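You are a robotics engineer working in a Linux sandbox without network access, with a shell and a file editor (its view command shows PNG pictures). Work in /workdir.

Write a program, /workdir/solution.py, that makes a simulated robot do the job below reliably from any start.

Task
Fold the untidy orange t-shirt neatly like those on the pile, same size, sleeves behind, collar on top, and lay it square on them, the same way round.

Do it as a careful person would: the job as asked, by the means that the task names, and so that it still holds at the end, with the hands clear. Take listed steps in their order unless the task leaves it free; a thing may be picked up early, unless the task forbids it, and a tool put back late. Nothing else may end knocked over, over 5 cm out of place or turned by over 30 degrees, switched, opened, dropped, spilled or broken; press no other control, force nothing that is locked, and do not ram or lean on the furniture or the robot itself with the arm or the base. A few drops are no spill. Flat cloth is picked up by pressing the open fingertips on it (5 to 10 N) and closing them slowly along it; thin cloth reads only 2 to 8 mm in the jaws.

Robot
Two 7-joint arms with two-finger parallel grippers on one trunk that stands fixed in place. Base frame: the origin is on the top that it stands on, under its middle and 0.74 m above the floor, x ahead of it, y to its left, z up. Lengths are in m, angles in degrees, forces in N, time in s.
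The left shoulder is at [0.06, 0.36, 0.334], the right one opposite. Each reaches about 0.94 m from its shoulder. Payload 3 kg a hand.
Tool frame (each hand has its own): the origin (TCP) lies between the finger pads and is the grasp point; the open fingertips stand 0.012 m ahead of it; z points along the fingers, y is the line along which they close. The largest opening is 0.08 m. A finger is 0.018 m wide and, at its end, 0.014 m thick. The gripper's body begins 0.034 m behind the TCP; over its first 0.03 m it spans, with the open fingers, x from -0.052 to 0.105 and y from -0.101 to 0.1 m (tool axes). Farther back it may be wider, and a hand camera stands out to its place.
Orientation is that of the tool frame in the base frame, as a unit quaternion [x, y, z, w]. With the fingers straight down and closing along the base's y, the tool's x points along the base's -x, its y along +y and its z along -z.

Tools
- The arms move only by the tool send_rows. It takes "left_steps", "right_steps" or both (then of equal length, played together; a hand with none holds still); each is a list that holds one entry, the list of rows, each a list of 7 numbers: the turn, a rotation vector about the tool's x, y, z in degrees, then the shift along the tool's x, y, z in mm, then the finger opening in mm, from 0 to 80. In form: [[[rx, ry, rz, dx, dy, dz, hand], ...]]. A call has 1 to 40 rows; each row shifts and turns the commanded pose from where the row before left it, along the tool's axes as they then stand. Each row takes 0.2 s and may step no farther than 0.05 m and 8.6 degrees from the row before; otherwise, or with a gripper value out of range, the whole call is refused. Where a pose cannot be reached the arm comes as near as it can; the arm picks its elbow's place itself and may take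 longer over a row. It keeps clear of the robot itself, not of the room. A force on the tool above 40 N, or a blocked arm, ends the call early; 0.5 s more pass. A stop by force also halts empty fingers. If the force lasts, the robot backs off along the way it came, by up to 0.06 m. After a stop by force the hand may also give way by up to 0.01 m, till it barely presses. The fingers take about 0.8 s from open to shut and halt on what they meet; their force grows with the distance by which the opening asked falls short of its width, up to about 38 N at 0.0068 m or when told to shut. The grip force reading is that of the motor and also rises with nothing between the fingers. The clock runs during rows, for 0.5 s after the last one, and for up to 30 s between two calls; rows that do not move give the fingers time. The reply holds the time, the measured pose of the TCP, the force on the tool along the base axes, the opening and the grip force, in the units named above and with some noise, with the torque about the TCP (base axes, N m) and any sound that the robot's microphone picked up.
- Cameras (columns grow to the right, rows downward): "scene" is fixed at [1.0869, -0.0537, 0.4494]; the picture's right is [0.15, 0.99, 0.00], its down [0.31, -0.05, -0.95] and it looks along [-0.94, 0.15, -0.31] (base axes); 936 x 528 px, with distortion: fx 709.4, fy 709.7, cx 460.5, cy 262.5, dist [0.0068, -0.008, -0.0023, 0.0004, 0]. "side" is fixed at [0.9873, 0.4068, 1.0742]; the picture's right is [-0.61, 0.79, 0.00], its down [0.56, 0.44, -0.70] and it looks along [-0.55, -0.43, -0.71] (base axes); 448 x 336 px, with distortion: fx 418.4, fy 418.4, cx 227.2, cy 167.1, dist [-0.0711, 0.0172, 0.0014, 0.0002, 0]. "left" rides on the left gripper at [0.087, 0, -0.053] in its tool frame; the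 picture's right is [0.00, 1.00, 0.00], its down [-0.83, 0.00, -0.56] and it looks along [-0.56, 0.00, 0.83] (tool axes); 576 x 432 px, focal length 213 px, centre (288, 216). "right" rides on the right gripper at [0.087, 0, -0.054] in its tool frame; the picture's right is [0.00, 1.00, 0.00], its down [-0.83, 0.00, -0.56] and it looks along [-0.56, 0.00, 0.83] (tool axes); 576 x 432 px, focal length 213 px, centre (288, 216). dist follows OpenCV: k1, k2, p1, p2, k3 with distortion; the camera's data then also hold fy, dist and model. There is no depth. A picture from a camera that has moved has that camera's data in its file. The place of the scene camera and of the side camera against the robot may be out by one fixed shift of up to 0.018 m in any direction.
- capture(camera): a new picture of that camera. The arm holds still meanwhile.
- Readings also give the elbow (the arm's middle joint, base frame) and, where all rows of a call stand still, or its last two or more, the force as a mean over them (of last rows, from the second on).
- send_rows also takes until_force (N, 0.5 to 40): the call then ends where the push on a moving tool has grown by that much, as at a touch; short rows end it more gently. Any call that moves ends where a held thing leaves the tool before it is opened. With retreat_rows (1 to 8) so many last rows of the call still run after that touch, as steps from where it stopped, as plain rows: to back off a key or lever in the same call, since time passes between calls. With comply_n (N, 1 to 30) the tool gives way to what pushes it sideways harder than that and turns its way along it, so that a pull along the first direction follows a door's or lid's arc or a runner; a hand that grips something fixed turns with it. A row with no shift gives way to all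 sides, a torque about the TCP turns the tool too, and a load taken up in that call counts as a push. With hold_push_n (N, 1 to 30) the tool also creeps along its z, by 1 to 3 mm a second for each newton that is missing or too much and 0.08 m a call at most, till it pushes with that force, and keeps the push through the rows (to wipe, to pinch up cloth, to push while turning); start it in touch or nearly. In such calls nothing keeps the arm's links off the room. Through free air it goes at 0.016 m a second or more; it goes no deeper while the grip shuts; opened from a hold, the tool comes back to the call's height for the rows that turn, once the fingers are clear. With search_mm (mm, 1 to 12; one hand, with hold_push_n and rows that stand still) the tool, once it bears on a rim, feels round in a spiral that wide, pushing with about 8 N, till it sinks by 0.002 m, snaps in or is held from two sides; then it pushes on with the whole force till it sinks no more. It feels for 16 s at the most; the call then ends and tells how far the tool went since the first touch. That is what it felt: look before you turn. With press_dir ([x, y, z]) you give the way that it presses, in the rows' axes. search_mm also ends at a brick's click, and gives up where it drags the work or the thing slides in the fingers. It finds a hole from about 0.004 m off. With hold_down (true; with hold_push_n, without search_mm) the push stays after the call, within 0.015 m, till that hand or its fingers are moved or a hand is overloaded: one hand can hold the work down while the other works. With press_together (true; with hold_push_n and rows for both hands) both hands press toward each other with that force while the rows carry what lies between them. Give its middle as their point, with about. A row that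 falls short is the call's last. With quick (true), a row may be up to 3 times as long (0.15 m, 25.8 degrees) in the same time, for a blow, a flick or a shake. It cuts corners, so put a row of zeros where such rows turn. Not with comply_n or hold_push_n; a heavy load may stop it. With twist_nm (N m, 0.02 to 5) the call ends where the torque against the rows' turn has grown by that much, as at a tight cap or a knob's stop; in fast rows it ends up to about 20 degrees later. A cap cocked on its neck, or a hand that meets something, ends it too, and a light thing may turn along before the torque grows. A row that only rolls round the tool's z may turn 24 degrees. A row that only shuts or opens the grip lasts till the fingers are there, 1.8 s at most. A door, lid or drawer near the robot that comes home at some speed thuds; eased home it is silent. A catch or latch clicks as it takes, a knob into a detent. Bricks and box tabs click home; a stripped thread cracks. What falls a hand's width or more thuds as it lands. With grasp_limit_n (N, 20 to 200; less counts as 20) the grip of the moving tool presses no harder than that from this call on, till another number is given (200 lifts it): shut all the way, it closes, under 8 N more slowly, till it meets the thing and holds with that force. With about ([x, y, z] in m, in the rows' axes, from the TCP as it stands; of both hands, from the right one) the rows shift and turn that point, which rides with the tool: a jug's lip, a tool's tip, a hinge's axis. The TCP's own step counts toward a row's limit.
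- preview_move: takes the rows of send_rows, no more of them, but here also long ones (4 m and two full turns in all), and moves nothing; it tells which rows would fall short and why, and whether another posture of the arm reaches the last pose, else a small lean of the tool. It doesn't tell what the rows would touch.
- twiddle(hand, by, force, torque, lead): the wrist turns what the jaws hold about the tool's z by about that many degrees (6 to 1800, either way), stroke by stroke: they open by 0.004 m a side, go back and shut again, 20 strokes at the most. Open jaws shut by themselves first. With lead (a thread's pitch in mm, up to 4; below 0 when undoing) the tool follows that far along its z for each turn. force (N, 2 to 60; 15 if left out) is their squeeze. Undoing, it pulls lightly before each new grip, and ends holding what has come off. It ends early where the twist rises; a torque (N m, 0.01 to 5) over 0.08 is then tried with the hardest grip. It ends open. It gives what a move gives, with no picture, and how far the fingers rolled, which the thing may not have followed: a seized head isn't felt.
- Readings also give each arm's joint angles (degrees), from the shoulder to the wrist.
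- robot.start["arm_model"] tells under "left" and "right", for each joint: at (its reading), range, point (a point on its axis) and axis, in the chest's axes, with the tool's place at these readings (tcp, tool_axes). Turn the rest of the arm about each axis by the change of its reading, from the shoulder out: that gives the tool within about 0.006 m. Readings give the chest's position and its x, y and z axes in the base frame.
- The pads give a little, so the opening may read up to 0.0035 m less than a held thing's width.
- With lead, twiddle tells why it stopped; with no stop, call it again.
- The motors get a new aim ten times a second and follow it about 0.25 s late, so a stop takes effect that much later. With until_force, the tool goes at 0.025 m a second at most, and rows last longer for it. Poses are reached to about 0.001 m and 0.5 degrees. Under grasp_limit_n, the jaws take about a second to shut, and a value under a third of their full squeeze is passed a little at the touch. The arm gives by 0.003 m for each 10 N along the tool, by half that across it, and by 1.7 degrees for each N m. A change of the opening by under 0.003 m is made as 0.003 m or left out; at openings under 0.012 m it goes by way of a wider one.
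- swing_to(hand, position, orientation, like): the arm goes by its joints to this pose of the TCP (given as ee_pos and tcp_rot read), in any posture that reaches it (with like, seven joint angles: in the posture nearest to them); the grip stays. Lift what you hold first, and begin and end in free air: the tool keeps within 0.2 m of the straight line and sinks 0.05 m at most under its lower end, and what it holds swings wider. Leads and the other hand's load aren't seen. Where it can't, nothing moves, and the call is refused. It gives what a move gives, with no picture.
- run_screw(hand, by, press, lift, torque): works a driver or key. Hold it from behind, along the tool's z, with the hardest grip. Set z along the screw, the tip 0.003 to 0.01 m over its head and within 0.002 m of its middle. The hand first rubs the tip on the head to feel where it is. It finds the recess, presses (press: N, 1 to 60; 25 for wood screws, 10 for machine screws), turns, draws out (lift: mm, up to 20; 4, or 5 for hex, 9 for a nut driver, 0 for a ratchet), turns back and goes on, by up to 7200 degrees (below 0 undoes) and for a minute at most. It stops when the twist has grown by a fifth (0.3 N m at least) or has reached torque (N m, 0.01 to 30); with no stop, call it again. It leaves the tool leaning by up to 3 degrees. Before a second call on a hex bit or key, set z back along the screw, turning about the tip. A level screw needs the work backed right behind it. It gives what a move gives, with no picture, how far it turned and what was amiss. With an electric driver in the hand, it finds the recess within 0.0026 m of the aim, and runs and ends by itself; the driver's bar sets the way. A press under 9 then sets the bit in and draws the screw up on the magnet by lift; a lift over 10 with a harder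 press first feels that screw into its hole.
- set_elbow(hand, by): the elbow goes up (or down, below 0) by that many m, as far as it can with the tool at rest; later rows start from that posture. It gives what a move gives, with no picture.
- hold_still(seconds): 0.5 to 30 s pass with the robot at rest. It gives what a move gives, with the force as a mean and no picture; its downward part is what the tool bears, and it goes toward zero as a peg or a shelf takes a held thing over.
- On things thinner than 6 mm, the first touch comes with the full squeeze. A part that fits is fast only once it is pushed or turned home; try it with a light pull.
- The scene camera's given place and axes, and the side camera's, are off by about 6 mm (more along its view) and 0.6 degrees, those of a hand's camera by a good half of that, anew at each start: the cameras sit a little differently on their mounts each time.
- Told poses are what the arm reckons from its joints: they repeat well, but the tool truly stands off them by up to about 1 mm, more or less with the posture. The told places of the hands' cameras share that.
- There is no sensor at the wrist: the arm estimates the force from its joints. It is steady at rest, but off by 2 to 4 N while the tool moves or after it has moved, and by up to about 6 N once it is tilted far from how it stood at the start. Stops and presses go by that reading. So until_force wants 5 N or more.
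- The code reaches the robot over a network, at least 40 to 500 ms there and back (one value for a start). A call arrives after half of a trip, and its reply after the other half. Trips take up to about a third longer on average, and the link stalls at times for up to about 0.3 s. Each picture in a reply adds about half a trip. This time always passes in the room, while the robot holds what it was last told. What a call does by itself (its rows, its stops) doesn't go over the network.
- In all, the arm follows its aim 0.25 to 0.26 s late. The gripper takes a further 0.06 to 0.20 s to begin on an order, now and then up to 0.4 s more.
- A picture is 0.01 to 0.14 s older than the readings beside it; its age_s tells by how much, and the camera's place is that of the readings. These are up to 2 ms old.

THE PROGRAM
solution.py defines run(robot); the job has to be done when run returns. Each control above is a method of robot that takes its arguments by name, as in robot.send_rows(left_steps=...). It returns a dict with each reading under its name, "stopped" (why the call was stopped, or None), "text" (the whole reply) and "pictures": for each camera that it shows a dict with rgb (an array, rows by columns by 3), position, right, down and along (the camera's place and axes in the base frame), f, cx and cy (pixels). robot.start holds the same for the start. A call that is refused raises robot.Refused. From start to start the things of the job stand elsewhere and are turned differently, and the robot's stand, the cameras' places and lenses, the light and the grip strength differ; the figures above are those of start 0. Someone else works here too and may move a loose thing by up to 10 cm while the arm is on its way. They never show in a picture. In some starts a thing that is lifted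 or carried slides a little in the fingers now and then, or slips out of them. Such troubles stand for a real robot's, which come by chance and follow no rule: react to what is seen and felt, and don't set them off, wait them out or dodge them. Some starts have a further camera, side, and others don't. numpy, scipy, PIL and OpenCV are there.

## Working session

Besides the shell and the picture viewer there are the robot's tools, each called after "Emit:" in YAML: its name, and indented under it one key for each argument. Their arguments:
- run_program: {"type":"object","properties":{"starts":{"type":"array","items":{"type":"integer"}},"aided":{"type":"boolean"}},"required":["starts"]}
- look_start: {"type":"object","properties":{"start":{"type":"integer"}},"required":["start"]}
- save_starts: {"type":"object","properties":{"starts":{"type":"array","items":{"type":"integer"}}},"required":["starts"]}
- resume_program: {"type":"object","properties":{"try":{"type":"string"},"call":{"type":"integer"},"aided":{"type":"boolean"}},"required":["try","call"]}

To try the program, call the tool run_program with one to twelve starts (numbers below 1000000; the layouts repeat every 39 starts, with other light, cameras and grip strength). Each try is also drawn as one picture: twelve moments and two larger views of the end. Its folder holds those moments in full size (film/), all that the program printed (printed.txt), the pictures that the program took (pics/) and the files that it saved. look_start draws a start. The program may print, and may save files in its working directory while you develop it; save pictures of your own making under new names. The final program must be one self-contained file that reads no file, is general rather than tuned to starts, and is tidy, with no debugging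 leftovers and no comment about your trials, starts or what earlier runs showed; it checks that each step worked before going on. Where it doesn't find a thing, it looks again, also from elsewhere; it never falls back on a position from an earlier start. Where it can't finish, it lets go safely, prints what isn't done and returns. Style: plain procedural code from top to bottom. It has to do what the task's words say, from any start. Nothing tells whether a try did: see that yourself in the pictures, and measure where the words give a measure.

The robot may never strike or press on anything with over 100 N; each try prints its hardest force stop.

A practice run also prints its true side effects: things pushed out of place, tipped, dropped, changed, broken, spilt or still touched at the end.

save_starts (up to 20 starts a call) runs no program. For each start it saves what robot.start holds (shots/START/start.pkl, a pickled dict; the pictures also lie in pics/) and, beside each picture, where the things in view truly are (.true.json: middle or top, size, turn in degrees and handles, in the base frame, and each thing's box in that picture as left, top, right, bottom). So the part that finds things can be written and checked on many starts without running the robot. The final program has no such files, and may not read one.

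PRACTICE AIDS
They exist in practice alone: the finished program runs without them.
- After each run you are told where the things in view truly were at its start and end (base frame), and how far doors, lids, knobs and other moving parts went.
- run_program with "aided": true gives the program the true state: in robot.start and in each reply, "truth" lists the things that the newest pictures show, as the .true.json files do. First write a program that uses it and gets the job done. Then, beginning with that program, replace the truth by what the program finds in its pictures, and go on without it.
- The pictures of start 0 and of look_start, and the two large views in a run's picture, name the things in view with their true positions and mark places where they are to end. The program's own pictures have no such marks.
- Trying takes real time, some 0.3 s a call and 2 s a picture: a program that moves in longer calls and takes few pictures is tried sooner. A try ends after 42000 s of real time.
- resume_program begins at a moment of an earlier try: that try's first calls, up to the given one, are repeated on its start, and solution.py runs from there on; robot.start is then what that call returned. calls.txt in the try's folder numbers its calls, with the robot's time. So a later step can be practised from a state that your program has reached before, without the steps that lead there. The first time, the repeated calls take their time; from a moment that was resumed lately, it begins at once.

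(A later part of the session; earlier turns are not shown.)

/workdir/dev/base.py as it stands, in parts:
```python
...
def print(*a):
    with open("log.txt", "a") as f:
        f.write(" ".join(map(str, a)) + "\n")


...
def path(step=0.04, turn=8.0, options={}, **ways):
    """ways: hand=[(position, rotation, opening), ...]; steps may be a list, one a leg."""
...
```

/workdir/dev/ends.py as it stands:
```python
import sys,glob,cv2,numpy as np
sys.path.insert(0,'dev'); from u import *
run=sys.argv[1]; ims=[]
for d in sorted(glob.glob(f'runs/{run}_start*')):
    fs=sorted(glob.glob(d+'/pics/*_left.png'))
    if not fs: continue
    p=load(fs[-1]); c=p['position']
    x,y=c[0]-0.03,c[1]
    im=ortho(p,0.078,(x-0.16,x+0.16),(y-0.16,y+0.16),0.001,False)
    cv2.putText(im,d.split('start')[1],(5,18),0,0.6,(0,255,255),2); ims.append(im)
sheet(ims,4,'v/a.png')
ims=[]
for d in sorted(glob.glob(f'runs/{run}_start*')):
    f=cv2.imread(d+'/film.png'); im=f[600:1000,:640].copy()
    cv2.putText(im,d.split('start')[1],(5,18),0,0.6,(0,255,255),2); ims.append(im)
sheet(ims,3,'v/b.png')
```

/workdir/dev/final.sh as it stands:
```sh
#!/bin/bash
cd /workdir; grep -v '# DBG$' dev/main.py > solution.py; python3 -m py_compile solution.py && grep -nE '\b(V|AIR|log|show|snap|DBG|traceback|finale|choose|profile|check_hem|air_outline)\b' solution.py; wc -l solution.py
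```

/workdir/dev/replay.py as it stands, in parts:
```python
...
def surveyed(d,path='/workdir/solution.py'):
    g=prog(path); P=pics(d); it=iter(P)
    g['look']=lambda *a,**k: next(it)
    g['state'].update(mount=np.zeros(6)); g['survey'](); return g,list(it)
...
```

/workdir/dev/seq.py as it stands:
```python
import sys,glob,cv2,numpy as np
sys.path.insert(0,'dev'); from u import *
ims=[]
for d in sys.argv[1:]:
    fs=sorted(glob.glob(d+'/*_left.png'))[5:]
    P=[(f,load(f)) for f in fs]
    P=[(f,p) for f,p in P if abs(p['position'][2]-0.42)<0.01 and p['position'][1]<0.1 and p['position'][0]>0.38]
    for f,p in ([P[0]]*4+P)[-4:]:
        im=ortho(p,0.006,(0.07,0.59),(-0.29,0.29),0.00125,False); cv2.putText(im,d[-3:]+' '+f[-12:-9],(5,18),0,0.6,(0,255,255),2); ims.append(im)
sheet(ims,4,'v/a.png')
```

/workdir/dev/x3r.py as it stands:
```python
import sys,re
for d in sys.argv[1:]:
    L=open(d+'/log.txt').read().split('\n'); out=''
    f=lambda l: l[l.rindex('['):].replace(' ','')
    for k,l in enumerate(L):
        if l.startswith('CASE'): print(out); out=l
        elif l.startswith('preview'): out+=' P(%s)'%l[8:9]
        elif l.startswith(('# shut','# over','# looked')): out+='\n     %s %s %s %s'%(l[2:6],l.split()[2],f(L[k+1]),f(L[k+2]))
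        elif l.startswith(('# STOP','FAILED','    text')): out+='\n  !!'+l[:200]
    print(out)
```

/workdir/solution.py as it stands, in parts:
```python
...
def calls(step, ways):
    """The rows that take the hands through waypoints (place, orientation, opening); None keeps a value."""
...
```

Emit:
run_program:
  starts: [30,33]
  aided: true

```text
start 30: the program ran to its end; ended at 223 s after 127 calls; force stops 0; side effects: none; picture: runs/041_start30/film.png
truly, at the start (base frame, m): orange t-shirt middle [0.326, 0.023, 0.006], its own corners (two of the hem, then the upper outer ends) [[0.301, -0.034, 0.013], [0.265, 0.286, 0.013], [0.304, 0.004, 0.017], [0.406, 0.005, 0.021]], the middle of its top edge [0.264, -0.154, 0.002], 60% lying open; folded orange t-shirt middle [0.323, 0.432, 0.052], turned 90.0 degrees; folded orange t-shirt middle [0.31, 0.433, 0.031], turned 91.0 degrees; folded orange t-shirt middle [0.319, 0.43, 0.01], turned 89.0 degrees
truly, at the end (base frame, m): orange t-shirt middle [0.326, 0.023, 0.006], its own corners (two of the hem, then the upper outer ends) [[0.301, -0.034, 0.013], [0.265, 0.286, 0.013], [0.304, 0.004, 0.017], [0.406, 0.005, 0.021]], the middle of its top edge [0.264, -0.154, 0.002], 60% lying open; folded orange t-shirt middle [0.323, 0.432, 0.052], turned 90.0 degrees; folded orange t-shirt middle [0.31, 0.433, 0.031], turned 91.0 degrees; folded orange t-shirt middle [0.319, 0.43, 0.01], turned 89.0 degrees

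start 33: the program ran to its end; ended at 245 s after 124 calls; force stops 0; side effects: none; picture: runs/041_start33/film.png
truly, at the start (base frame, m): orange t-shirt middle [0.307, 0.033, 0.006], its own corners (two of the hem, then the upper outer ends) [[0.281, -0.023, 0.013], [0.248, 0.297, 0.013], [0.285, 0.015, 0.017], [0.387, 0.015, 0.021]], the middle of its top edge [0.243, -0.143, 0.002], 60% lying open; folded orange t-shirt middle [0.323, 0.432, 0.052], turned 90.0 degrees; folded orange t-shirt middle [0.31, 0.433, 0.031], turned 91.0 degrees; folded orange t-shirt middle [0.319, 0.43, 0.01], turned 89.0 degrees
truly, at the end (base frame, m): orange t-shirt middle [0.307, 0.033, 0.006], its own corners (two of the hem, then the upper outer ends) [[0.281, -0.023, 0.013], [0.248, 0.297, 0.013], [0.285, 0.015, 0.017], [0.387, 0.015, 0.021]], the middle of its top edge [0.243, -0.143, 0.002], 60% lying open; folded orange t-shirt middle [0.323, 0.432, 0.052], turned 90.0 degrees; folded orange t-shirt middle [0.31, 0.433, 0.031], turned 91.0 degrees; folded orange t-shirt middle [0.319, 0.43, 0.01], turned 89.0 degrees
```

```bash
cd /workdir; python3 dev/x3r.py $(ls -d runs/*_start30 | tail -1) $(ls -d runs/*_start33 | tail -1) | grep -v "shut\|look"
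```

```text
CASE 0.107 -0.016 3.5 0.171 P(l)
     over t=12.6 [41,-10,32,169,23,23,-42] [41,-12,30,171,26,23,-54]
     over t=15.8 [37,27,-8,137,-44,5,-19] [36,28,-6,134,-42,8,-27]
CASE 0.115 -0.019 4.8 0.172 P(l)
     over t=36.4 [42,-10,30,168,22,23,-40] [38,-12,31,171,26,22,-56]
     over t=40.4 [40,27,-11,137,-39,4,-22] [35,29,-5,132,-42,8,-28]
CASE 0.094 -0.003 0.5 0.17
     over t=59.9 [37,-12,39,170,29,23,-43] [40,-13,36,171,29,23,-45]
     over t=63.1 [33,27,-3,136,-52,8,-10] [34,27,-4,136,-50,7,-13]
CASE 0.099 -0.018 3.5 0.175 P(l)
     over t=81.6 [42,-10,32,169,24,23,-41] [45,-13,27,172,22,24,-49]
     over t=85.0 [38,26,-8,138,-46,6,-16] [40,28,-8,135,-42,8,-26]
CASE 0.094 0.012 -2 0.17
     over t=103.6 [32,-14,44,171,33,25,-50] [41,-11,35,169,26,23,-39]
     over t=106.8 [28,27,2,135,-56,9,-10] [38,26,-7,137,-46,6,-13]
CASE 0.094 -0.024 5 0.168 P(l) P(l) P(l)
     over t=125.7 [46,-10,29,169,23,22,-44] [48,-12,22,172,17,26,-54]
     over t=128.9 [41,25,-11,140,-48,4,-18] [41,27,-8,135,-41,11,-33]
CASE 0.112 0.0 0.5 0.172
     over t=147.7 [34,-12,38,170,28,23,-46] [35,-11,37,169,27,23,-46]
     over t=151.2 [33,28,-5,134,-47,7,-16] [33,28,-3,133,-46,8,-17]
CASE 0.112 0.006 -4 0.172 P(r)
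     over t=170.1 [37,-11,34,170,24,23,-53] [38,-11,35,170,26,23,-45]
     over t=173.3 [35,29,-3,132,-44,9,-25] [33,27,-6,136,-49,6,-16]
CASE 0.125 0 0 0.172
     over t=191.9 [35,-10,34,168,23,23,-46] [36,-10,33,169,24,22,-46]
     over t=195.1 [34,29,-5,132,-43,8,-20] [34,29,-5,133,-41,7,-22]
CASE 0.1 0 0 0.165
     over t=213.6 [41,-12,33,170,25,22,-43] [40,-11,34,170,27,22,-44]
     over t=216.8 [37,27,-6,136,-46,7,-16] [36,27,-6,136,-46,7,-15]

CASE 0.108 -0.012 -11 0.174
     over t=16.0 [42,-6,28,165,16,22,-48] [42,-14,31,172,23,29,-30]
     over t=19.3 [42,33,-3,124,-35,14,-30] [39,24,-19,144,-55,-2,-4]
CASE 0.108 -0.003 -13.5 0.174 P(r) P(r)
     over t=41.4 [40,-7,29,166,18,22,-62] [38,-15,37,171,27,29,-37]
     over t=44.9 [44,33,-4,124,-32,14,-42] [35,24,-18,144,-66,-2,0]
CASE 0.108 0.005 -14 0.17 P(r)
     over t=65.8 [45,-8,24,167,16,22,-57] [40,-14,36,171,28,27,-33]
     over t=69.1 [46,33,-6,124,-30,13,-41] [34,23,-16,144,-64,-1,3]
CASE 0.11 -0.01 -8 0.172
     over t=90.1 [40,-7,30,166,18,23,-47] [35,-14,38,171,29,27,-39]
     over t=93.6 [41,31,-4,127,-35,12,-29] [32,25,-10,141,-56,2,-5]
CASE 0.112 0.014 -5 0.17
     over t=114.0 [30,-12,41,170,30,24,-54] [40,-11,33,169,25,23,-38]
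     over t=117.3 [29,29,2,130,-50,11,-18] [35,26,-8,137,-46,5,-13]
CASE 0.112 0.012 1 0.17
     over t=137.4 [33,-14,40,171,31,24,-48] [41,-8,30,168,20,22,-42]
     over t=140.8 [31,27,-5,136,-51,6,-13] [39,29,-7,133,-39,8,-22]
CASE 0.114 -0.002 -3.7 0.176
     over t=162.0 [37,-10,33,168,24,22,-48] [36,-12,37,170,28,23,-43]
     over t=165.4 [36,30,-4,131,-42,10,-22] [32,27,-5,137,-49,5,-13]
CASE 0.108 -0.02 -10 0.172
     over t=186.0 [39,-5,30,164,16,22,-47] [35,-16,38,172,26,31,-35]
     over t=189.3 [43,33,-4,124,-33,14,-30] [30,24,-10,142,-63,2,1]
CASE 0.118 0.004 -6 0.18
     over t=210.0 [39,-9,29,168,21,22,-50] [31,-12,42,170,30,23,-42]
     over t=213.3 [40,30,-6,130,-34,9,-30] [29,26,-5,137,-55,5,-6]
CASE 0.1 0.02 -3 0.172 P(r)
     over t=234.4 [42,-13,30,172,24,25,-51] [47,-10,27,169,20,22,-39]
     over t=237.7 [34,28,-4,135,-46,9,-23] [42,26,-11,138,-41,5,-20]
```

```bash
cd /workdir; dev/final.sh; cp dev/main.py keep/main_042.py
```

```text
711 solution.py
```

Emit:
run_program:
  starts: [129,130,131,132,133,134,135,136,137,138,139,140]
  aided: false

```text
start 129: the program ran to its end; ended at 193 s after 103 calls; force stops 0; side effects: none; picture: runs/042_start129/film.png
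truly, at the start (base frame, m): orange t-shirt middle [0.293, -0.032, 0.006], its own corners (two of the hem, then the upper outer ends) [[0.268, -0.089, 0.013], [0.231, 0.231, 0.013], [0.271, -0.051, 0.017], [0.374, -0.049, 0.021]], the middle of its top edge [0.232, -0.209, 0.002], 61% lying open; folded orange t-shirt middle [0.323, 0.432, 0.052], turned 90.0 degrees; folded orange t-shirt middle [0.31, 0.433, 0.031], turned 91.0 degrees; folded orange t-shirt middle [0.319, 0.43, 0.01], turned 89.0 degrees
truly, at the end (base frame, m): orange t-shirt middle [0.332, 0.437, 0.073], its own corners (two of the hem, then the upper outer ends) [[0.233, 0.403, 0.074], [0.224, 0.481, 0.073], [0.296, 0.386, 0.073], [0.301, 0.491, 0.076]], the middle of its top edge [0.218, 0.433, 0.066], 27% lying open; folded orange t-shirt middle [0.323, 0.432, 0.052], turned 90.0 degrees; folded orange t-shirt middle [0.31, 0.433, 0.031], turned 91.0 degrees; folded orange t-shirt middle [0.319, 0.43, 0.01], turned 89.0 degrees
The shirt lies folded on the pile.

start 130: the program ran to its end; ended at 185 s after 103 calls; force stops 0; side effects: none; picture: runs/042_start130/film.png
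truly, at the start (base frame, m): orange t-shirt middle [0.221, -0.02, 0.006], its own corners (two of the hem, then the upper outer ends) [[0.176, -0.062, 0.013], [0.268, 0.246, 0.013], [0.194, -0.028, 0.017], [0.288, -0.067, 0.021]], the middle of its top edge [0.095, -0.158, 0.002], 60% lying open; folded orange t-shirt middle [0.323, 0.432, 0.052], turned 90.0 degrees; folded orange t-shirt middle [0.31, 0.433, 0.031], turned 91.0 degrees; folded orange t-shirt middle [0.319, 0.43, 0.01], turned 89.0 degrees
truly, at the end (base frame, m): orange t-shirt middle [0.333, 0.432, 0.073], its own corners (two of the hem, then the upper outer ends) [[0.237, 0.396, 0.07], [0.232, 0.493, 0.069], [0.306, 0.388, 0.071], [0.304, 0.49, 0.076]], the middle of its top edge [0.22, 0.421, 0.064], 28% lying open; folded orange t-shirt middle [0.323, 0.432, 0.052], turned 90.0 degrees; folded orange t-shirt middle [0.31, 0.433, 0.031], turned 91.0 degrees; folded orange t-shirt middle [0.319, 0.43, 0.01], turned 89.0 degrees
The shirt lies folded on the pile.

start 131: the program ran to its end; ended at 203 s after 104 calls; force stops 0; side effects: none; picture: runs/042_start131/film.png
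truly, at the start (base frame, m): orange t-shirt middle [0.312, -0.024, 0.006], its own corners (two of the hem, then the upper outer ends) [[0.279, -0.076, 0.013], [0.291, 0.245, 0.013], [0.288, -0.039, 0.017], [0.389, -0.053, 0.021]], the middle of its top edge [0.225, -0.189, 0.002], 60% lying open; folded orange t-shirt middle [0.323, 0.432, 0.052], turned 90.0 degrees; folded orange t-shirt middle [0.31, 0.433, 0.031], turned 91.0 degrees; folded orange t-shirt middle [0.319, 0.43, 0.01], turned 89.0 degrees
truly, at the end (base frame, m): orange t-shirt middle [0.333, 0.436, 0.073], its own corners (two of the hem, then the upper outer ends) [[0.229, 0.401, 0.068], [0.227, 0.475, 0.069], [0.285, 0.384, 0.071], [0.313, 0.484, 0.076]], the middle of its top edge [0.221, 0.437, 0.067], 26% lying open; folded orange t-shirt middle [0.323, 0.432, 0.052], turned 90.0 degrees; folded orange t-shirt middle [0.31, 0.433, 0.031], turned 91.0 degrees; folded orange t-shirt middle [0.319, 0.43, 0.01], turned 89.0 degrees
The shirt lies folded on the pile.

start 132: the program ran to its end; ended at 219 s after 103 calls; force stops 0; side effects: none; picture: runs/042_start132/film.png
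truly, at the start (base frame, m): orange t-shirt middle [0.281, -0.043, 0.006], its own corners (two of the hem, then the upper outer ends) [[0.267, -0.103, 0.013], [0.174, 0.205, 0.013], [0.263, -0.065, 0.017], [0.363, -0.046, 0.021]], the middle of its top edge [0.252, -0.228, 0.002], 60% lying open; folded orange t-shirt middle [0.323, 0.432, 0.052], turned 90.0 degrees; folded orange t-shirt middle [0.31, 0.433, 0.031], turned 91.0 degrees; folded orange t-shirt middle [0.319, 0.43, 0.01], turned 89.0 degrees
truly, at the end (base frame, m): orange t-shirt middle [0.336, 0.436, 0.073], its own corners (two of the hem, then the upper outer ends) [[0.232, 0.392, 0.068], [0.226, 0.477, 0.068], [0.324, 0.378, 0.071], [0.314, 0.477, 0.075]], the middle of its top edge [0.221, 0.457, 0.067], 28% lying open; folded orange t-shirt middle [0.323, 0.432, 0.052], turned 90.0 degrees; folded orange t-shirt middle [0.31, 0.433, 0.031], turned 91.0 degrees; folded orange t-shirt middle [0.319, 0.43, 0.01], turned 89.0 degrees
The shirt lies folded on the pile.

start 133: the program ran to its end; ended at 215 s after 103 calls; force stops 0; side effects: none; picture: runs/042_start133/film.png
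truly, at the start (base frame, m): orange t-shirt middle [0.239, 0.05, 0.006], its own corners (two of the hem, then the upper outer ends) [[0.203, -0.001, 0.013], [0.232, 0.32, 0.013], [0.214, 0.036, 0.017], [0.315, 0.017, 0.021]], the middle of its top edge [0.144, -0.111, 0.002], 60% lying open; folded orange t-shirt middle [0.273, 0.482, 0.052], turned 90.0 degrees; folded orange t-shirt middle [0.26, 0.483, 0.031], turned 91.0 degrees; folded orange t-shirt middle [0.269, 0.48, 0.01], turned 89.0 degrees
truly, at the end (base frame, m): orange t-shirt middle [0.284, 0.484, 0.073], its own corners (two of the hem, then the upper outer ends) [[0.193, 0.44, 0.071], [0.195, 0.533, 0.074], [0.244, 0.43, 0.072], [0.239, 0.525, 0.079]], the middle of its top edge [0.168, 0.492, 0.064], 28% lying open; folded orange t-shirt middle [0.273, 0.482, 0.052], turned 90.0 degrees; folded orange t-shirt middle [0.26, 0.483, 0.031], turned 91.0 degrees; folded orange t-shirt middle [0.269, 0.48, 0.01], turned 89.0 degrees
The shirt lies folded on the pile.

start 134: the program ran to its end; ended at 208 s after 103 calls; force stops 0; side effects: none; picture: runs/042_start134/film.png
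truly, at the start (base frame, m): orange t-shirt middle [0.252, -0.033, 0.006], its own corners (two of the hem, then the upper outer ends) [[0.235, -0.093, 0.013], [0.155, 0.219, 0.013], [0.233, -0.054, 0.017], [0.334, -0.039, 0.021]], the middle of its top edge [0.215, -0.217, 0.002], 60% lying open; folded orange t-shirt middle [0.323, 0.432, 0.052], turned 90.0 degrees; folded orange t-shirt middle [0.31, 0.433, 0.031], turned 91.0 degrees; folded orange t-shirt middle [0.319, 0.43, 0.01], turned 89.0 degrees
truly, at the end (base frame, m): orange t-shirt middle [0.33, 0.436, 0.073], its own corners (two of the hem, then the upper outer ends) [[0.23, 0.382, 0.073], [0.225, 0.491, 0.069], [0.294, 0.391, 0.071], [0.295, 0.489, 0.077]], the middle of its top edge [0.219, 0.434, 0.065], 28% lying open; folded orange t-shirt middle [0.323, 0.432, 0.052], turned 90.0 degrees; folded orange t-shirt middle [0.31, 0.433, 0.031], turned 91.0 degrees; folded orange t-shirt middle [0.319, 0.43, 0.01], turned 89.0 degrees
The shirt lies folded on the pile.

start 135: the program ran to its end; ended at 272 s after 136 calls; force stops 0; side effects: none; picture: runs/042_start135/film.png
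truly, at the start (base frame, m): orange t-shirt middle [0.305, -0.117, 0.006], its own corners (two of the hem, then the upper outer ends) [[0.292, -0.178, 0.013], [0.187, 0.126, 0.013], [0.287, -0.14, 0.017], [0.387, -0.117, 0.021]], the middle of its top edge [0.283, -0.303, 0.002], 60% lying open
truly, at the end (base frame, m): orange t-shirt middle [0.331, 0.333, 0.073], its own corners (two of the hem, then the upper outer ends) [[0.231, 0.278, 0.067], [0.227, 0.384, 0.067], [0.298, 0.293, 0.073], [0.312, 0.387, 0.076]], the middle of its top edge [0.214, 0.328, 0.064], 27% lying open; folded orange t-shirt middle [0.323, 0.332, 0.052], turned 90.0 degrees; folded orange t-shirt middle [0.31, 0.333, 0.031], turned 91.0 degrees; folded orange t-shirt middle [0.319, 0.33, 0.01], turned 89.0 degrees
Pinching again: a pose is out of reach
Pinching again: a pose is out of reach
Pinching again: a pose is out of reach
The shirt lies folded on the pile.

start 136: the program ran to its end; ended at 195 s after 103 calls; force stops 0; side effects: none; picture: runs/042_start136/film.png
truly, at the start (base frame, m): orange t-shirt middle [0.266, 0.005, 0.006], its own corners (two of the hem, then the upper outer ends) [[0.224, -0.041, 0.013], [0.291, 0.274, 0.013], [0.239, -0.006, 0.017], [0.337, -0.037, 0.021]], the middle of its top edge [0.152, -0.144, 0.002], 60% lying open; folded orange t-shirt middle [0.323, 0.432, 0.052], turned 90.0 degrees; folded orange t-shirt middle [0.31, 0.433, 0.031], turned 91.0 degrees; folded orange t-shirt middle [0.319, 0.43, 0.01], turned 89.0 degrees
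truly, at the end (base frame, m): orange t-shirt middle [0.33, 0.433, 0.073], its own corners (two of the hem, then the upper outer ends) [[0.228, 0.375, 0.067], [0.23, 0.456, 0.07], [0.29, 0.381, 0.073], [0.303, 0.486, 0.076]], the middle of its top edge [0.217, 0.431, 0.064], 27% lying open; folded orange t-shirt middle [0.323, 0.432, 0.052], turned 90.0 degrees; folded orange t-shirt middle [0.31, 0.433, 0.031], turned 91.0 degrees; folded orange t-shirt middle [0.319, 0.43, 0.01], turned 89.0 degrees
The shirt lies folded on the pile.

start 137: the program ran to its end; ended at 196 s after 103 calls; force stops 0; side effects: none; picture: runs/042_start137/film.png
truly, at the start (base frame, m): orange t-shirt middle [0.23, -0.005, 0.006], its own corners (two of the hem, then the upper outer ends) [[0.196, -0.056, 0.013], [0.214, 0.265, 0.013], [0.206, -0.019, 0.017], [0.307, -0.035, 0.021]], the middle of its top edge [0.14, -0.168, 0.002], 60% lying open; folded orange t-shirt middle [0.323, 0.432, 0.052], turned 90.0 degrees; folded orange t-shirt middle [0.31, 0.433, 0.031], turned 91.0 degrees; folded orange t-shirt middle [0.319, 0.43, 0.01], turned 89.0 degrees
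truly, at the end (base frame, m): orange t-shirt middle [0.335, 0.432, 0.073], its own corners (two of the hem, then the upper outer ends) [[0.232, 0.385, 0.069], [0.222, 0.484, 0.067], [0.308, 0.38, 0.071], [0.317, 0.479, 0.075]], the middle of its top edge [0.222, 0.421, 0.064], 27% lying open; folded orange t-shirt middle [0.323, 0.432, 0.052], turned 90.0 degrees; folded orange t-shirt middle [0.31, 0.433, 0.031], turned 91.0 degrees; folded orange t-shirt middle [0.319, 0.43, 0.01], turned 89.0 degrees
The shirt lies folded on the pile.

start 138: the program ran to its end; ended at 214 s after 105 calls; force stops 0; side effects: none; picture: runs/042_start138/film.png
truly, at the start (base frame, m): orange t-shirt middle [0.225, 0.024, 0.006], its own corners (two of the hem, then the upper outer ends) [[0.222, -0.038, 0.013], [0.073, 0.247, 0.013], [0.211, -0.001, 0.017], [0.306, 0.037, 0.021]], the middle of its top edge [0.231, -0.163, 0.002], 60% lying open; folded orange t-shirt middle [0.273, 0.482, 0.052], turned 90.0 degrees; folded orange t-shirt middle [0.26, 0.483, 0.031], turned 91.0 degrees; folded orange t-shirt middle [0.269, 0.48, 0.01], turned 89.0 degrees
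truly, at the end (base frame, m): orange t-shirt middle [0.288, 0.483, 0.073], its own corners (two of the hem, then the upper outer ends) [[0.183, 0.422, 0.068], [0.178, 0.524, 0.067], [0.259, 0.428, 0.071], [0.247, 0.525, 0.077]], the middle of its top edge [0.175, 0.483, 0.066], 28% lying open; folded orange t-shirt middle [0.273, 0.482, 0.052], turned 90.0 degrees; folded orange t-shirt middle [0.26, 0.483, 0.031], turned 91.0 degrees; folded orange t-shirt middle [0.269, 0.48, 0.01], turned 89.0 degrees
The shirt lies folded on the pile.

start 139: the program ran to its end; ended at 205 s after 103 calls; force stops 0; side effects: none; picture: runs/042_start139/film.png
truly, at the start (base frame, m): orange t-shirt middle [0.275, -0.073, 0.006], its own corners (two of the hem, then the upper outer ends) [[0.265, -0.134, 0.013], [0.148, 0.166, 0.013], [0.258, -0.096, 0.017], [0.357, -0.069, 0.021]], the middle of its top edge [0.261, -0.26, 0.002], 60% lying open; folded orange t-shirt middle [0.323, 0.382, 0.052], turned 90.0 degrees; folded orange t-shirt middle [0.31, 0.383, 0.031], turned 91.0 degrees; folded orange t-shirt middle [0.319, 0.38, 0.01], turned 89.0 degrees
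truly, at the end (base frame, m): orange t-shirt middle [0.335, 0.382, 0.073], its own corners (two of the hem, then the upper outer ends) [[0.227, 0.342, 0.074], [0.225, 0.425, 0.072], [0.307, 0.329, 0.071], [0.313, 0.436, 0.079]], the middle of its top edge [0.22, 0.376, 0.069], 27% lying open; folded orange t-shirt middle [0.323, 0.382, 0.052], turned 90.0 degrees; folded orange t-shirt middle [0.31, 0.383, 0.031], turned 91.0 degrees; folded orange t-shirt middle [0.319, 0.38, 0.01], turned 89.0 degrees
The shirt lies folded on the pile.

start 140: the program ran to its end; ended at 233 s after 104 calls; force stops 0; side effects: none; picture: runs/042_start140/film.png
truly, at the start (base frame, m): orange t-shirt middle [0.275, -0.041, 0.006], its own corners (two of the hem, then the upper outer ends) [[0.23, -0.084, 0.013], [0.319, 0.225, 0.013], [0.248, -0.05, 0.017], [0.343, -0.088, 0.021]], the middle of its top edge [0.151, -0.181, 0.002], 60% lying open; folded orange t-shirt middle [0.323, 0.432, 0.052], turned 90.0 degrees; folded orange t-shirt middle [0.31, 0.433, 0.031], turned 91.0 degrees; folded orange t-shirt middle [0.319, 0.43, 0.01], turned 89.0 degrees
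truly, at the end (base frame, m): orange t-shirt middle [0.335, 0.431, 0.074], its own corners (two of the hem, then the upper outer ends) [[0.233, 0.397, 0.07], [0.235, 0.455, 0.076], [0.311, 0.384, 0.071], [0.303, 0.485, 0.075]], the middle of its top edge [0.222, 0.422, 0.07], 27% lying open; folded orange t-shirt middle [0.323, 0.432, 0.052], turned 90.0 degrees; folded orange t-shirt middle [0.31, 0.433, 0.031], turned 91.0 degrees; folded orange t-shirt middle [0.319, 0.43, 0.01], turned 89.0 degrees
The shirt lies folded on the pile.
```

```bash
cd /workdir; cat > dev/save.sh <<'E'
#!/bin/bash
cd /workdir; for d in runs/$1_start*; do s=${d##*start}; mkdir -p keep/$1/$s; cp $d/film.png $d/calls.txt $d/printed.txt keep/$1/$s/; cp $d/pics/*left.* keep/$1/$s/; done; cp solution.py keep/sol_$1.py
E
chmod +x dev/save.sh; dev/save.sh 042; python3 dev/ends.py 042; cat keep/042/135/calls.txt | tr '\n' ';'
```

```text
1 0.1 s preview_move;2 2.4 s send_rows;3 2.6 s capture;4 3.0 s preview_move;5 5.5 s send_rows;6 5.6 s capture;7 5.9 s preview_move;8 8.6 s send_rows;9 8.7 s capture;10 9.0 s preview_move;11 11.9 s send_rows;12 12.1 s capture;13 12.7 s preview_move;14 15.5 s send_rows;15 15.7 s capture;16 18.6 s swing_to;17 21.5 s swing_to;18 21.6 s preview_move;19 23.8 s send_rows;20 24.0 s capture;21 25.3 s send_rows;22 26.9 s send_rows;23 29.4 s send_rows;24 30.6 s send_rows;25 34.7 s send_rows;26 42.6 s send_rows;27 45.1 s send_rows;28 45.3 s preview_move;29 49.3 s send_rows;30 49.5 s capture;31 54.1 s send_rows;32 55.6 s send_rows;33 59.5 s send_rows;34 59.7 s preview_move;35 63.0 s send_rows;36 63.2 s capture;37 67.3 s send_rows;38 67.4 s preview_move;39 67.6 s preview_move;40 70.1 s send_rows;41 70.3 s capture;42 71.5 s send_rows;43 72.6 s send_rows;44 75.5 s send_rows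;45 78.2 s send_rows;46 78.3 s preview_move;47 82.2 s send_rows;48 82.4 s capture;49 86.5 s send_rows;50 86.7 s preview_move;51 89.2 s send_rows;52 89.3 s capture;53 90.6 s send_rows;54 91.7 s send_rows;55 94.6 s send_rows;56 97.8 s send_rows;57 98.0 s preview_move;58 102.7 s send_rows;59 102.8 s capture;60 107.7 s send_rows;61 107.8 s preview_move;62 110.3 s send_rows;63 110.5 s capture;64 111.8 s send_rows;65 113.8 s send_rows;66 116.7 s send_rows;67 119.3 s send_rows;68 119.5 s preview_move;69 123.4 s send_rows;70 123.6 s capture;71 127.7 s send_rows;72 127.9 s preview_move;73 130.4 s send_rows;74 131.5 s send_rows;75 132.9 s send_rows;76 135.2 s send_rows;77 138.3 s send_rows;78 141.4 s send_rows;79 144.7 s send_rows;80 144.8 s preview_move;81 148.7 s send_rows;82 148.9 s capture;83 152.4 s send_rows;84 152.6 s preview_move;85 155.2 s send_rows;86 155.4 s capture;87 156.7 s send_rows;88 158.3 s send_rows;89 160.6 s send_rows;90 163.9 s send_rows;91 167.0 s send_rows;92 169.5 s send_rows;93 169.7 s preview_move;94 173.0 s send_rows;95 173.2 s capture;96 176.7 s swing_to;97 179.2 s swing_to;98 179.4 s preview_move;99 181.7 s send_rows;100 181.8 s capture;101 183.4 s send_rows;102 186.9 s send_rows;103 189.2 s send_rows;104 193.7 s send_rows;105 200.3 s send_rows;106 203.6 s send_rows;107 203.8 s preview_move;108 207.4 s send_rows;109 207.6 s capture;110 208.0 s preview_move;111 212.3 s send_rows;112 212.4 s capture;113 216.4 s swing_to;114 219.1 s swing_to;115 219.2 s preview_move;116 220.7 s send_rows;117 220.8 s capture;118 222.1 s send_rows;119 223.5 s send_rows;120 224.8 s send_rows;121 226.3 s send_rows;122 232.4 s send_rows;123 236.7 s send_rows;124 239.8 s send_rows;125 242.1 s send_rows;126 245.3 s send_rows;127 254.0 s send_rows;128 262.7 s send_rows;129 264.2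 s send_rows;130 265.3 s send_rows;131 265.5 s preview_move;132 268.7 s send_rows;133 268.9 s capture;134 269.2 s preview_move;135 271.5 s send_rows;136 271.6 s capture;
```

View /workdir/v/a.png

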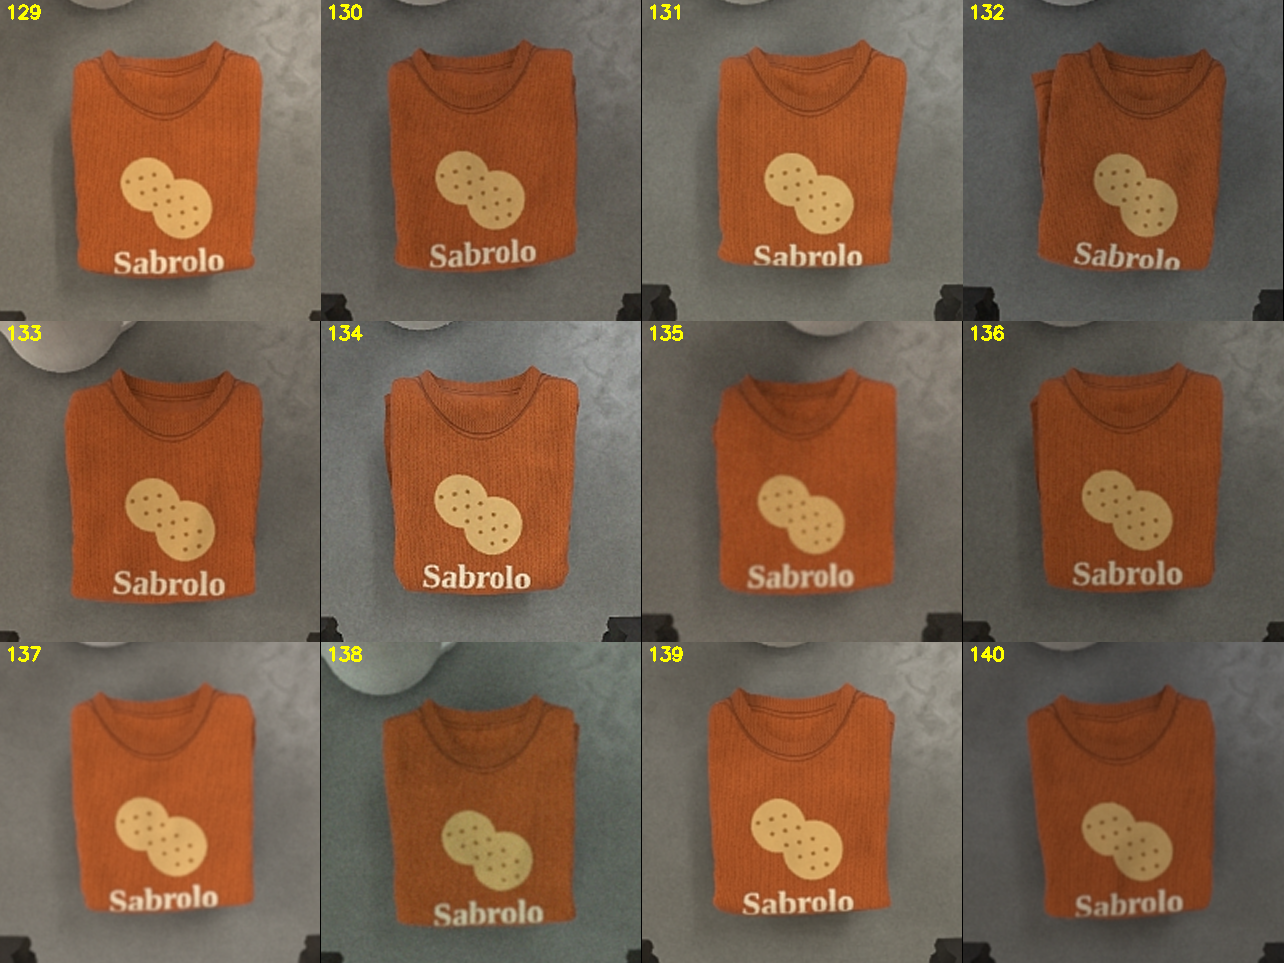

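```bash
cd /workdir; cat > dev/meas.py <<'E'
# end state of unaided tries, from the program's last picture (mm, in the pile's frame)
import sys,glob,numpy as np,cv2
sys.path.insert(0,'/workdir/dev'); from replay import *
for d in sorted(sum((glob.glob(a+'/*') for a in sys.argv[1:]),[])):
    try:
        g,P=surveyed(d,'/workdir/keep/sol_042.py'); st=g['state']; pile=st['pile']
        o,m=g['pile_in'](P[-1],pile['top']+0.016); s,t=g['local'](pile['frame'],o)
        fr,w=g['oblong'](g['hull'](o),pile['frame'][1],0.17)
        # how far anything stands beyond the shirt's own median side lines
        s2,t2=g['local'](fr,o)
        print(d[-7:],'over: fold %3d collar %3d +y %3d -y %3d | size %3d x %3d (pile %3d x %3d) turn %4.1f out %2d print aside %3d'%(
          -1000*s.min(),1000*(s.max()-pile['length']),1000*(-t.min()-pile['width']/2),1000*(t.max()-pile['width']/2),1000*np.ptp(t),1000*np.ptp(s),1000*pile['width'],1000*pile['length'],
          (g['heading'](fr[1])-g['heading'](pile['frame'][1])+180)%360-180, 1000*(np.abs(t2).max()-w/2), 1000*g['local']((pile['mark'],pile['frame'][1]),m)[1]))
    except Exception as e: print(d,'-',type(e).__name__)
E
python3 dev/meas.py keep/036 keep/042; python3 dev/seq.py keep/042/132 keep/042/135 keep/042/137
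```

```text
036/100 over: fold   9 collar   8 +y  -1 -y   5 | size 182 x 234 (pile 178 x 216) turn  4.5 out  6 print aside   0
keep/036/101 - TypeError
036/102 over: fold   3 collar  14 +y   3 -y   4 | size 185 x 231 (pile 177 x 213) turn  1.8 out  3 print aside  -4
036/103 over: fold  10 collar  14 +y  16 -y   9 | size 203 x 241 (pile 178 x 215) turn -0.5 out  8 print aside  -3
036/104 over: fold   2 collar  11 +y   5 -y   2 | size 185 x 229 (pile 176 x 214) turn -1.0 out  4 print aside  -2
036/105 over: fold   4 collar   9 +y   1 -y   4 | size 183 x 228 (pile 177 x 214) turn  1.2 out  1 print aside  -5
036/106 over: fold   3 collar  11 +y  13 -y   2 | size 194 x 229 (pile 178 x 215) turn  2.2 out  8 print aside  -8
036/107 over: fold   7 collar   6 +y  17 -y  11 | size 208 x 229 (pile 179 x 215) turn -0.8 out  7 print aside  -6
036/108 over: fold   5 collar  10 +y  11 -y   6 | size 195 x 229 (pile 177 x 214) turn  2.2 out  8 print aside  -1
036/109 over: fold   7 collar  13 +y   8 -y   2 | size 189 x 236 (pile 178 x 215) turn -1.8 out  5 print aside  -6
036/110 over: fold   1 collar  11 +y   5 -y  10 | size 191 x 224 (pile 175 x 211) turn  2.8 out  6 print aside  -3
036/111 over: fold   6 collar   7 +y   3 -y   8 | size 189 x 229 (pile 177 x 215) turn  3.2 out 10 print aside   0
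042/129 over: fold   8 collar  11 +y  11 -y   0 | size 190 x 234 (pile 178 x 214) turn -2.5 out  4 print aside  -7
042/130 over: fold   9 collar   8 +y   5 -y   6 | size 190 x 232 (pile 179 x 215) turn  1.5 out  1 print aside   2
042/131 over: fold   7 collar   6 +y  14 -y  -1 | size 192 x 229 (pile 178 x 215) turn -5.0 out  4 print aside  -6
042/132 over: fold   7 collar   6 +y  12 -y   5 | size 195 x 229 (pile 177 x 214) turn  0.5 out  6 print aside -12
042/133 over: fold   7 collar   8 +y  10 -y   6 | size 196 x 232 (pile 179 x 215) turn  1.5 out  6 print aside  -9
042/134 over: fold   7 collar   7 +y  13 -y   5 | size 196 x 230 (pile 178 x 215) turn -3.5 out  7 print aside  -1
042/135 over: fold   5 collar  11 +y   6 -y   3 | size 189 x 232 (pile 179 x 215) turn  2.8 out  4 print aside   0
042/136 over: fold   7 collar   7 +y   6 -y   6 | size 192 x 229 (pile 178 x 214) turn  3.5 out  8 print aside  -1
042/137 over: fold   5 collar   6 +y   2 -y   3 | size 185 x 227 (pile 178 x 215) turn -1.0 out  3 print aside   1
042/138 over: fold   9 collar   1 +y   8 -y   7 | size 194 x 225 (pile 177 x 214) turn -0.5 out  4 print aside  -6
042/139 over: fold   6 collar   8 +y   4 -y   1 | size 184 x 229 (pile 178 x 215) turn  0.5 out  2 print aside   0
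042/140 over: fold   8 collar  10 +y   1 -y   9 | size 189 x 233 (pile 178 x 214) turn  5.0 out  7 print aside  -3
```

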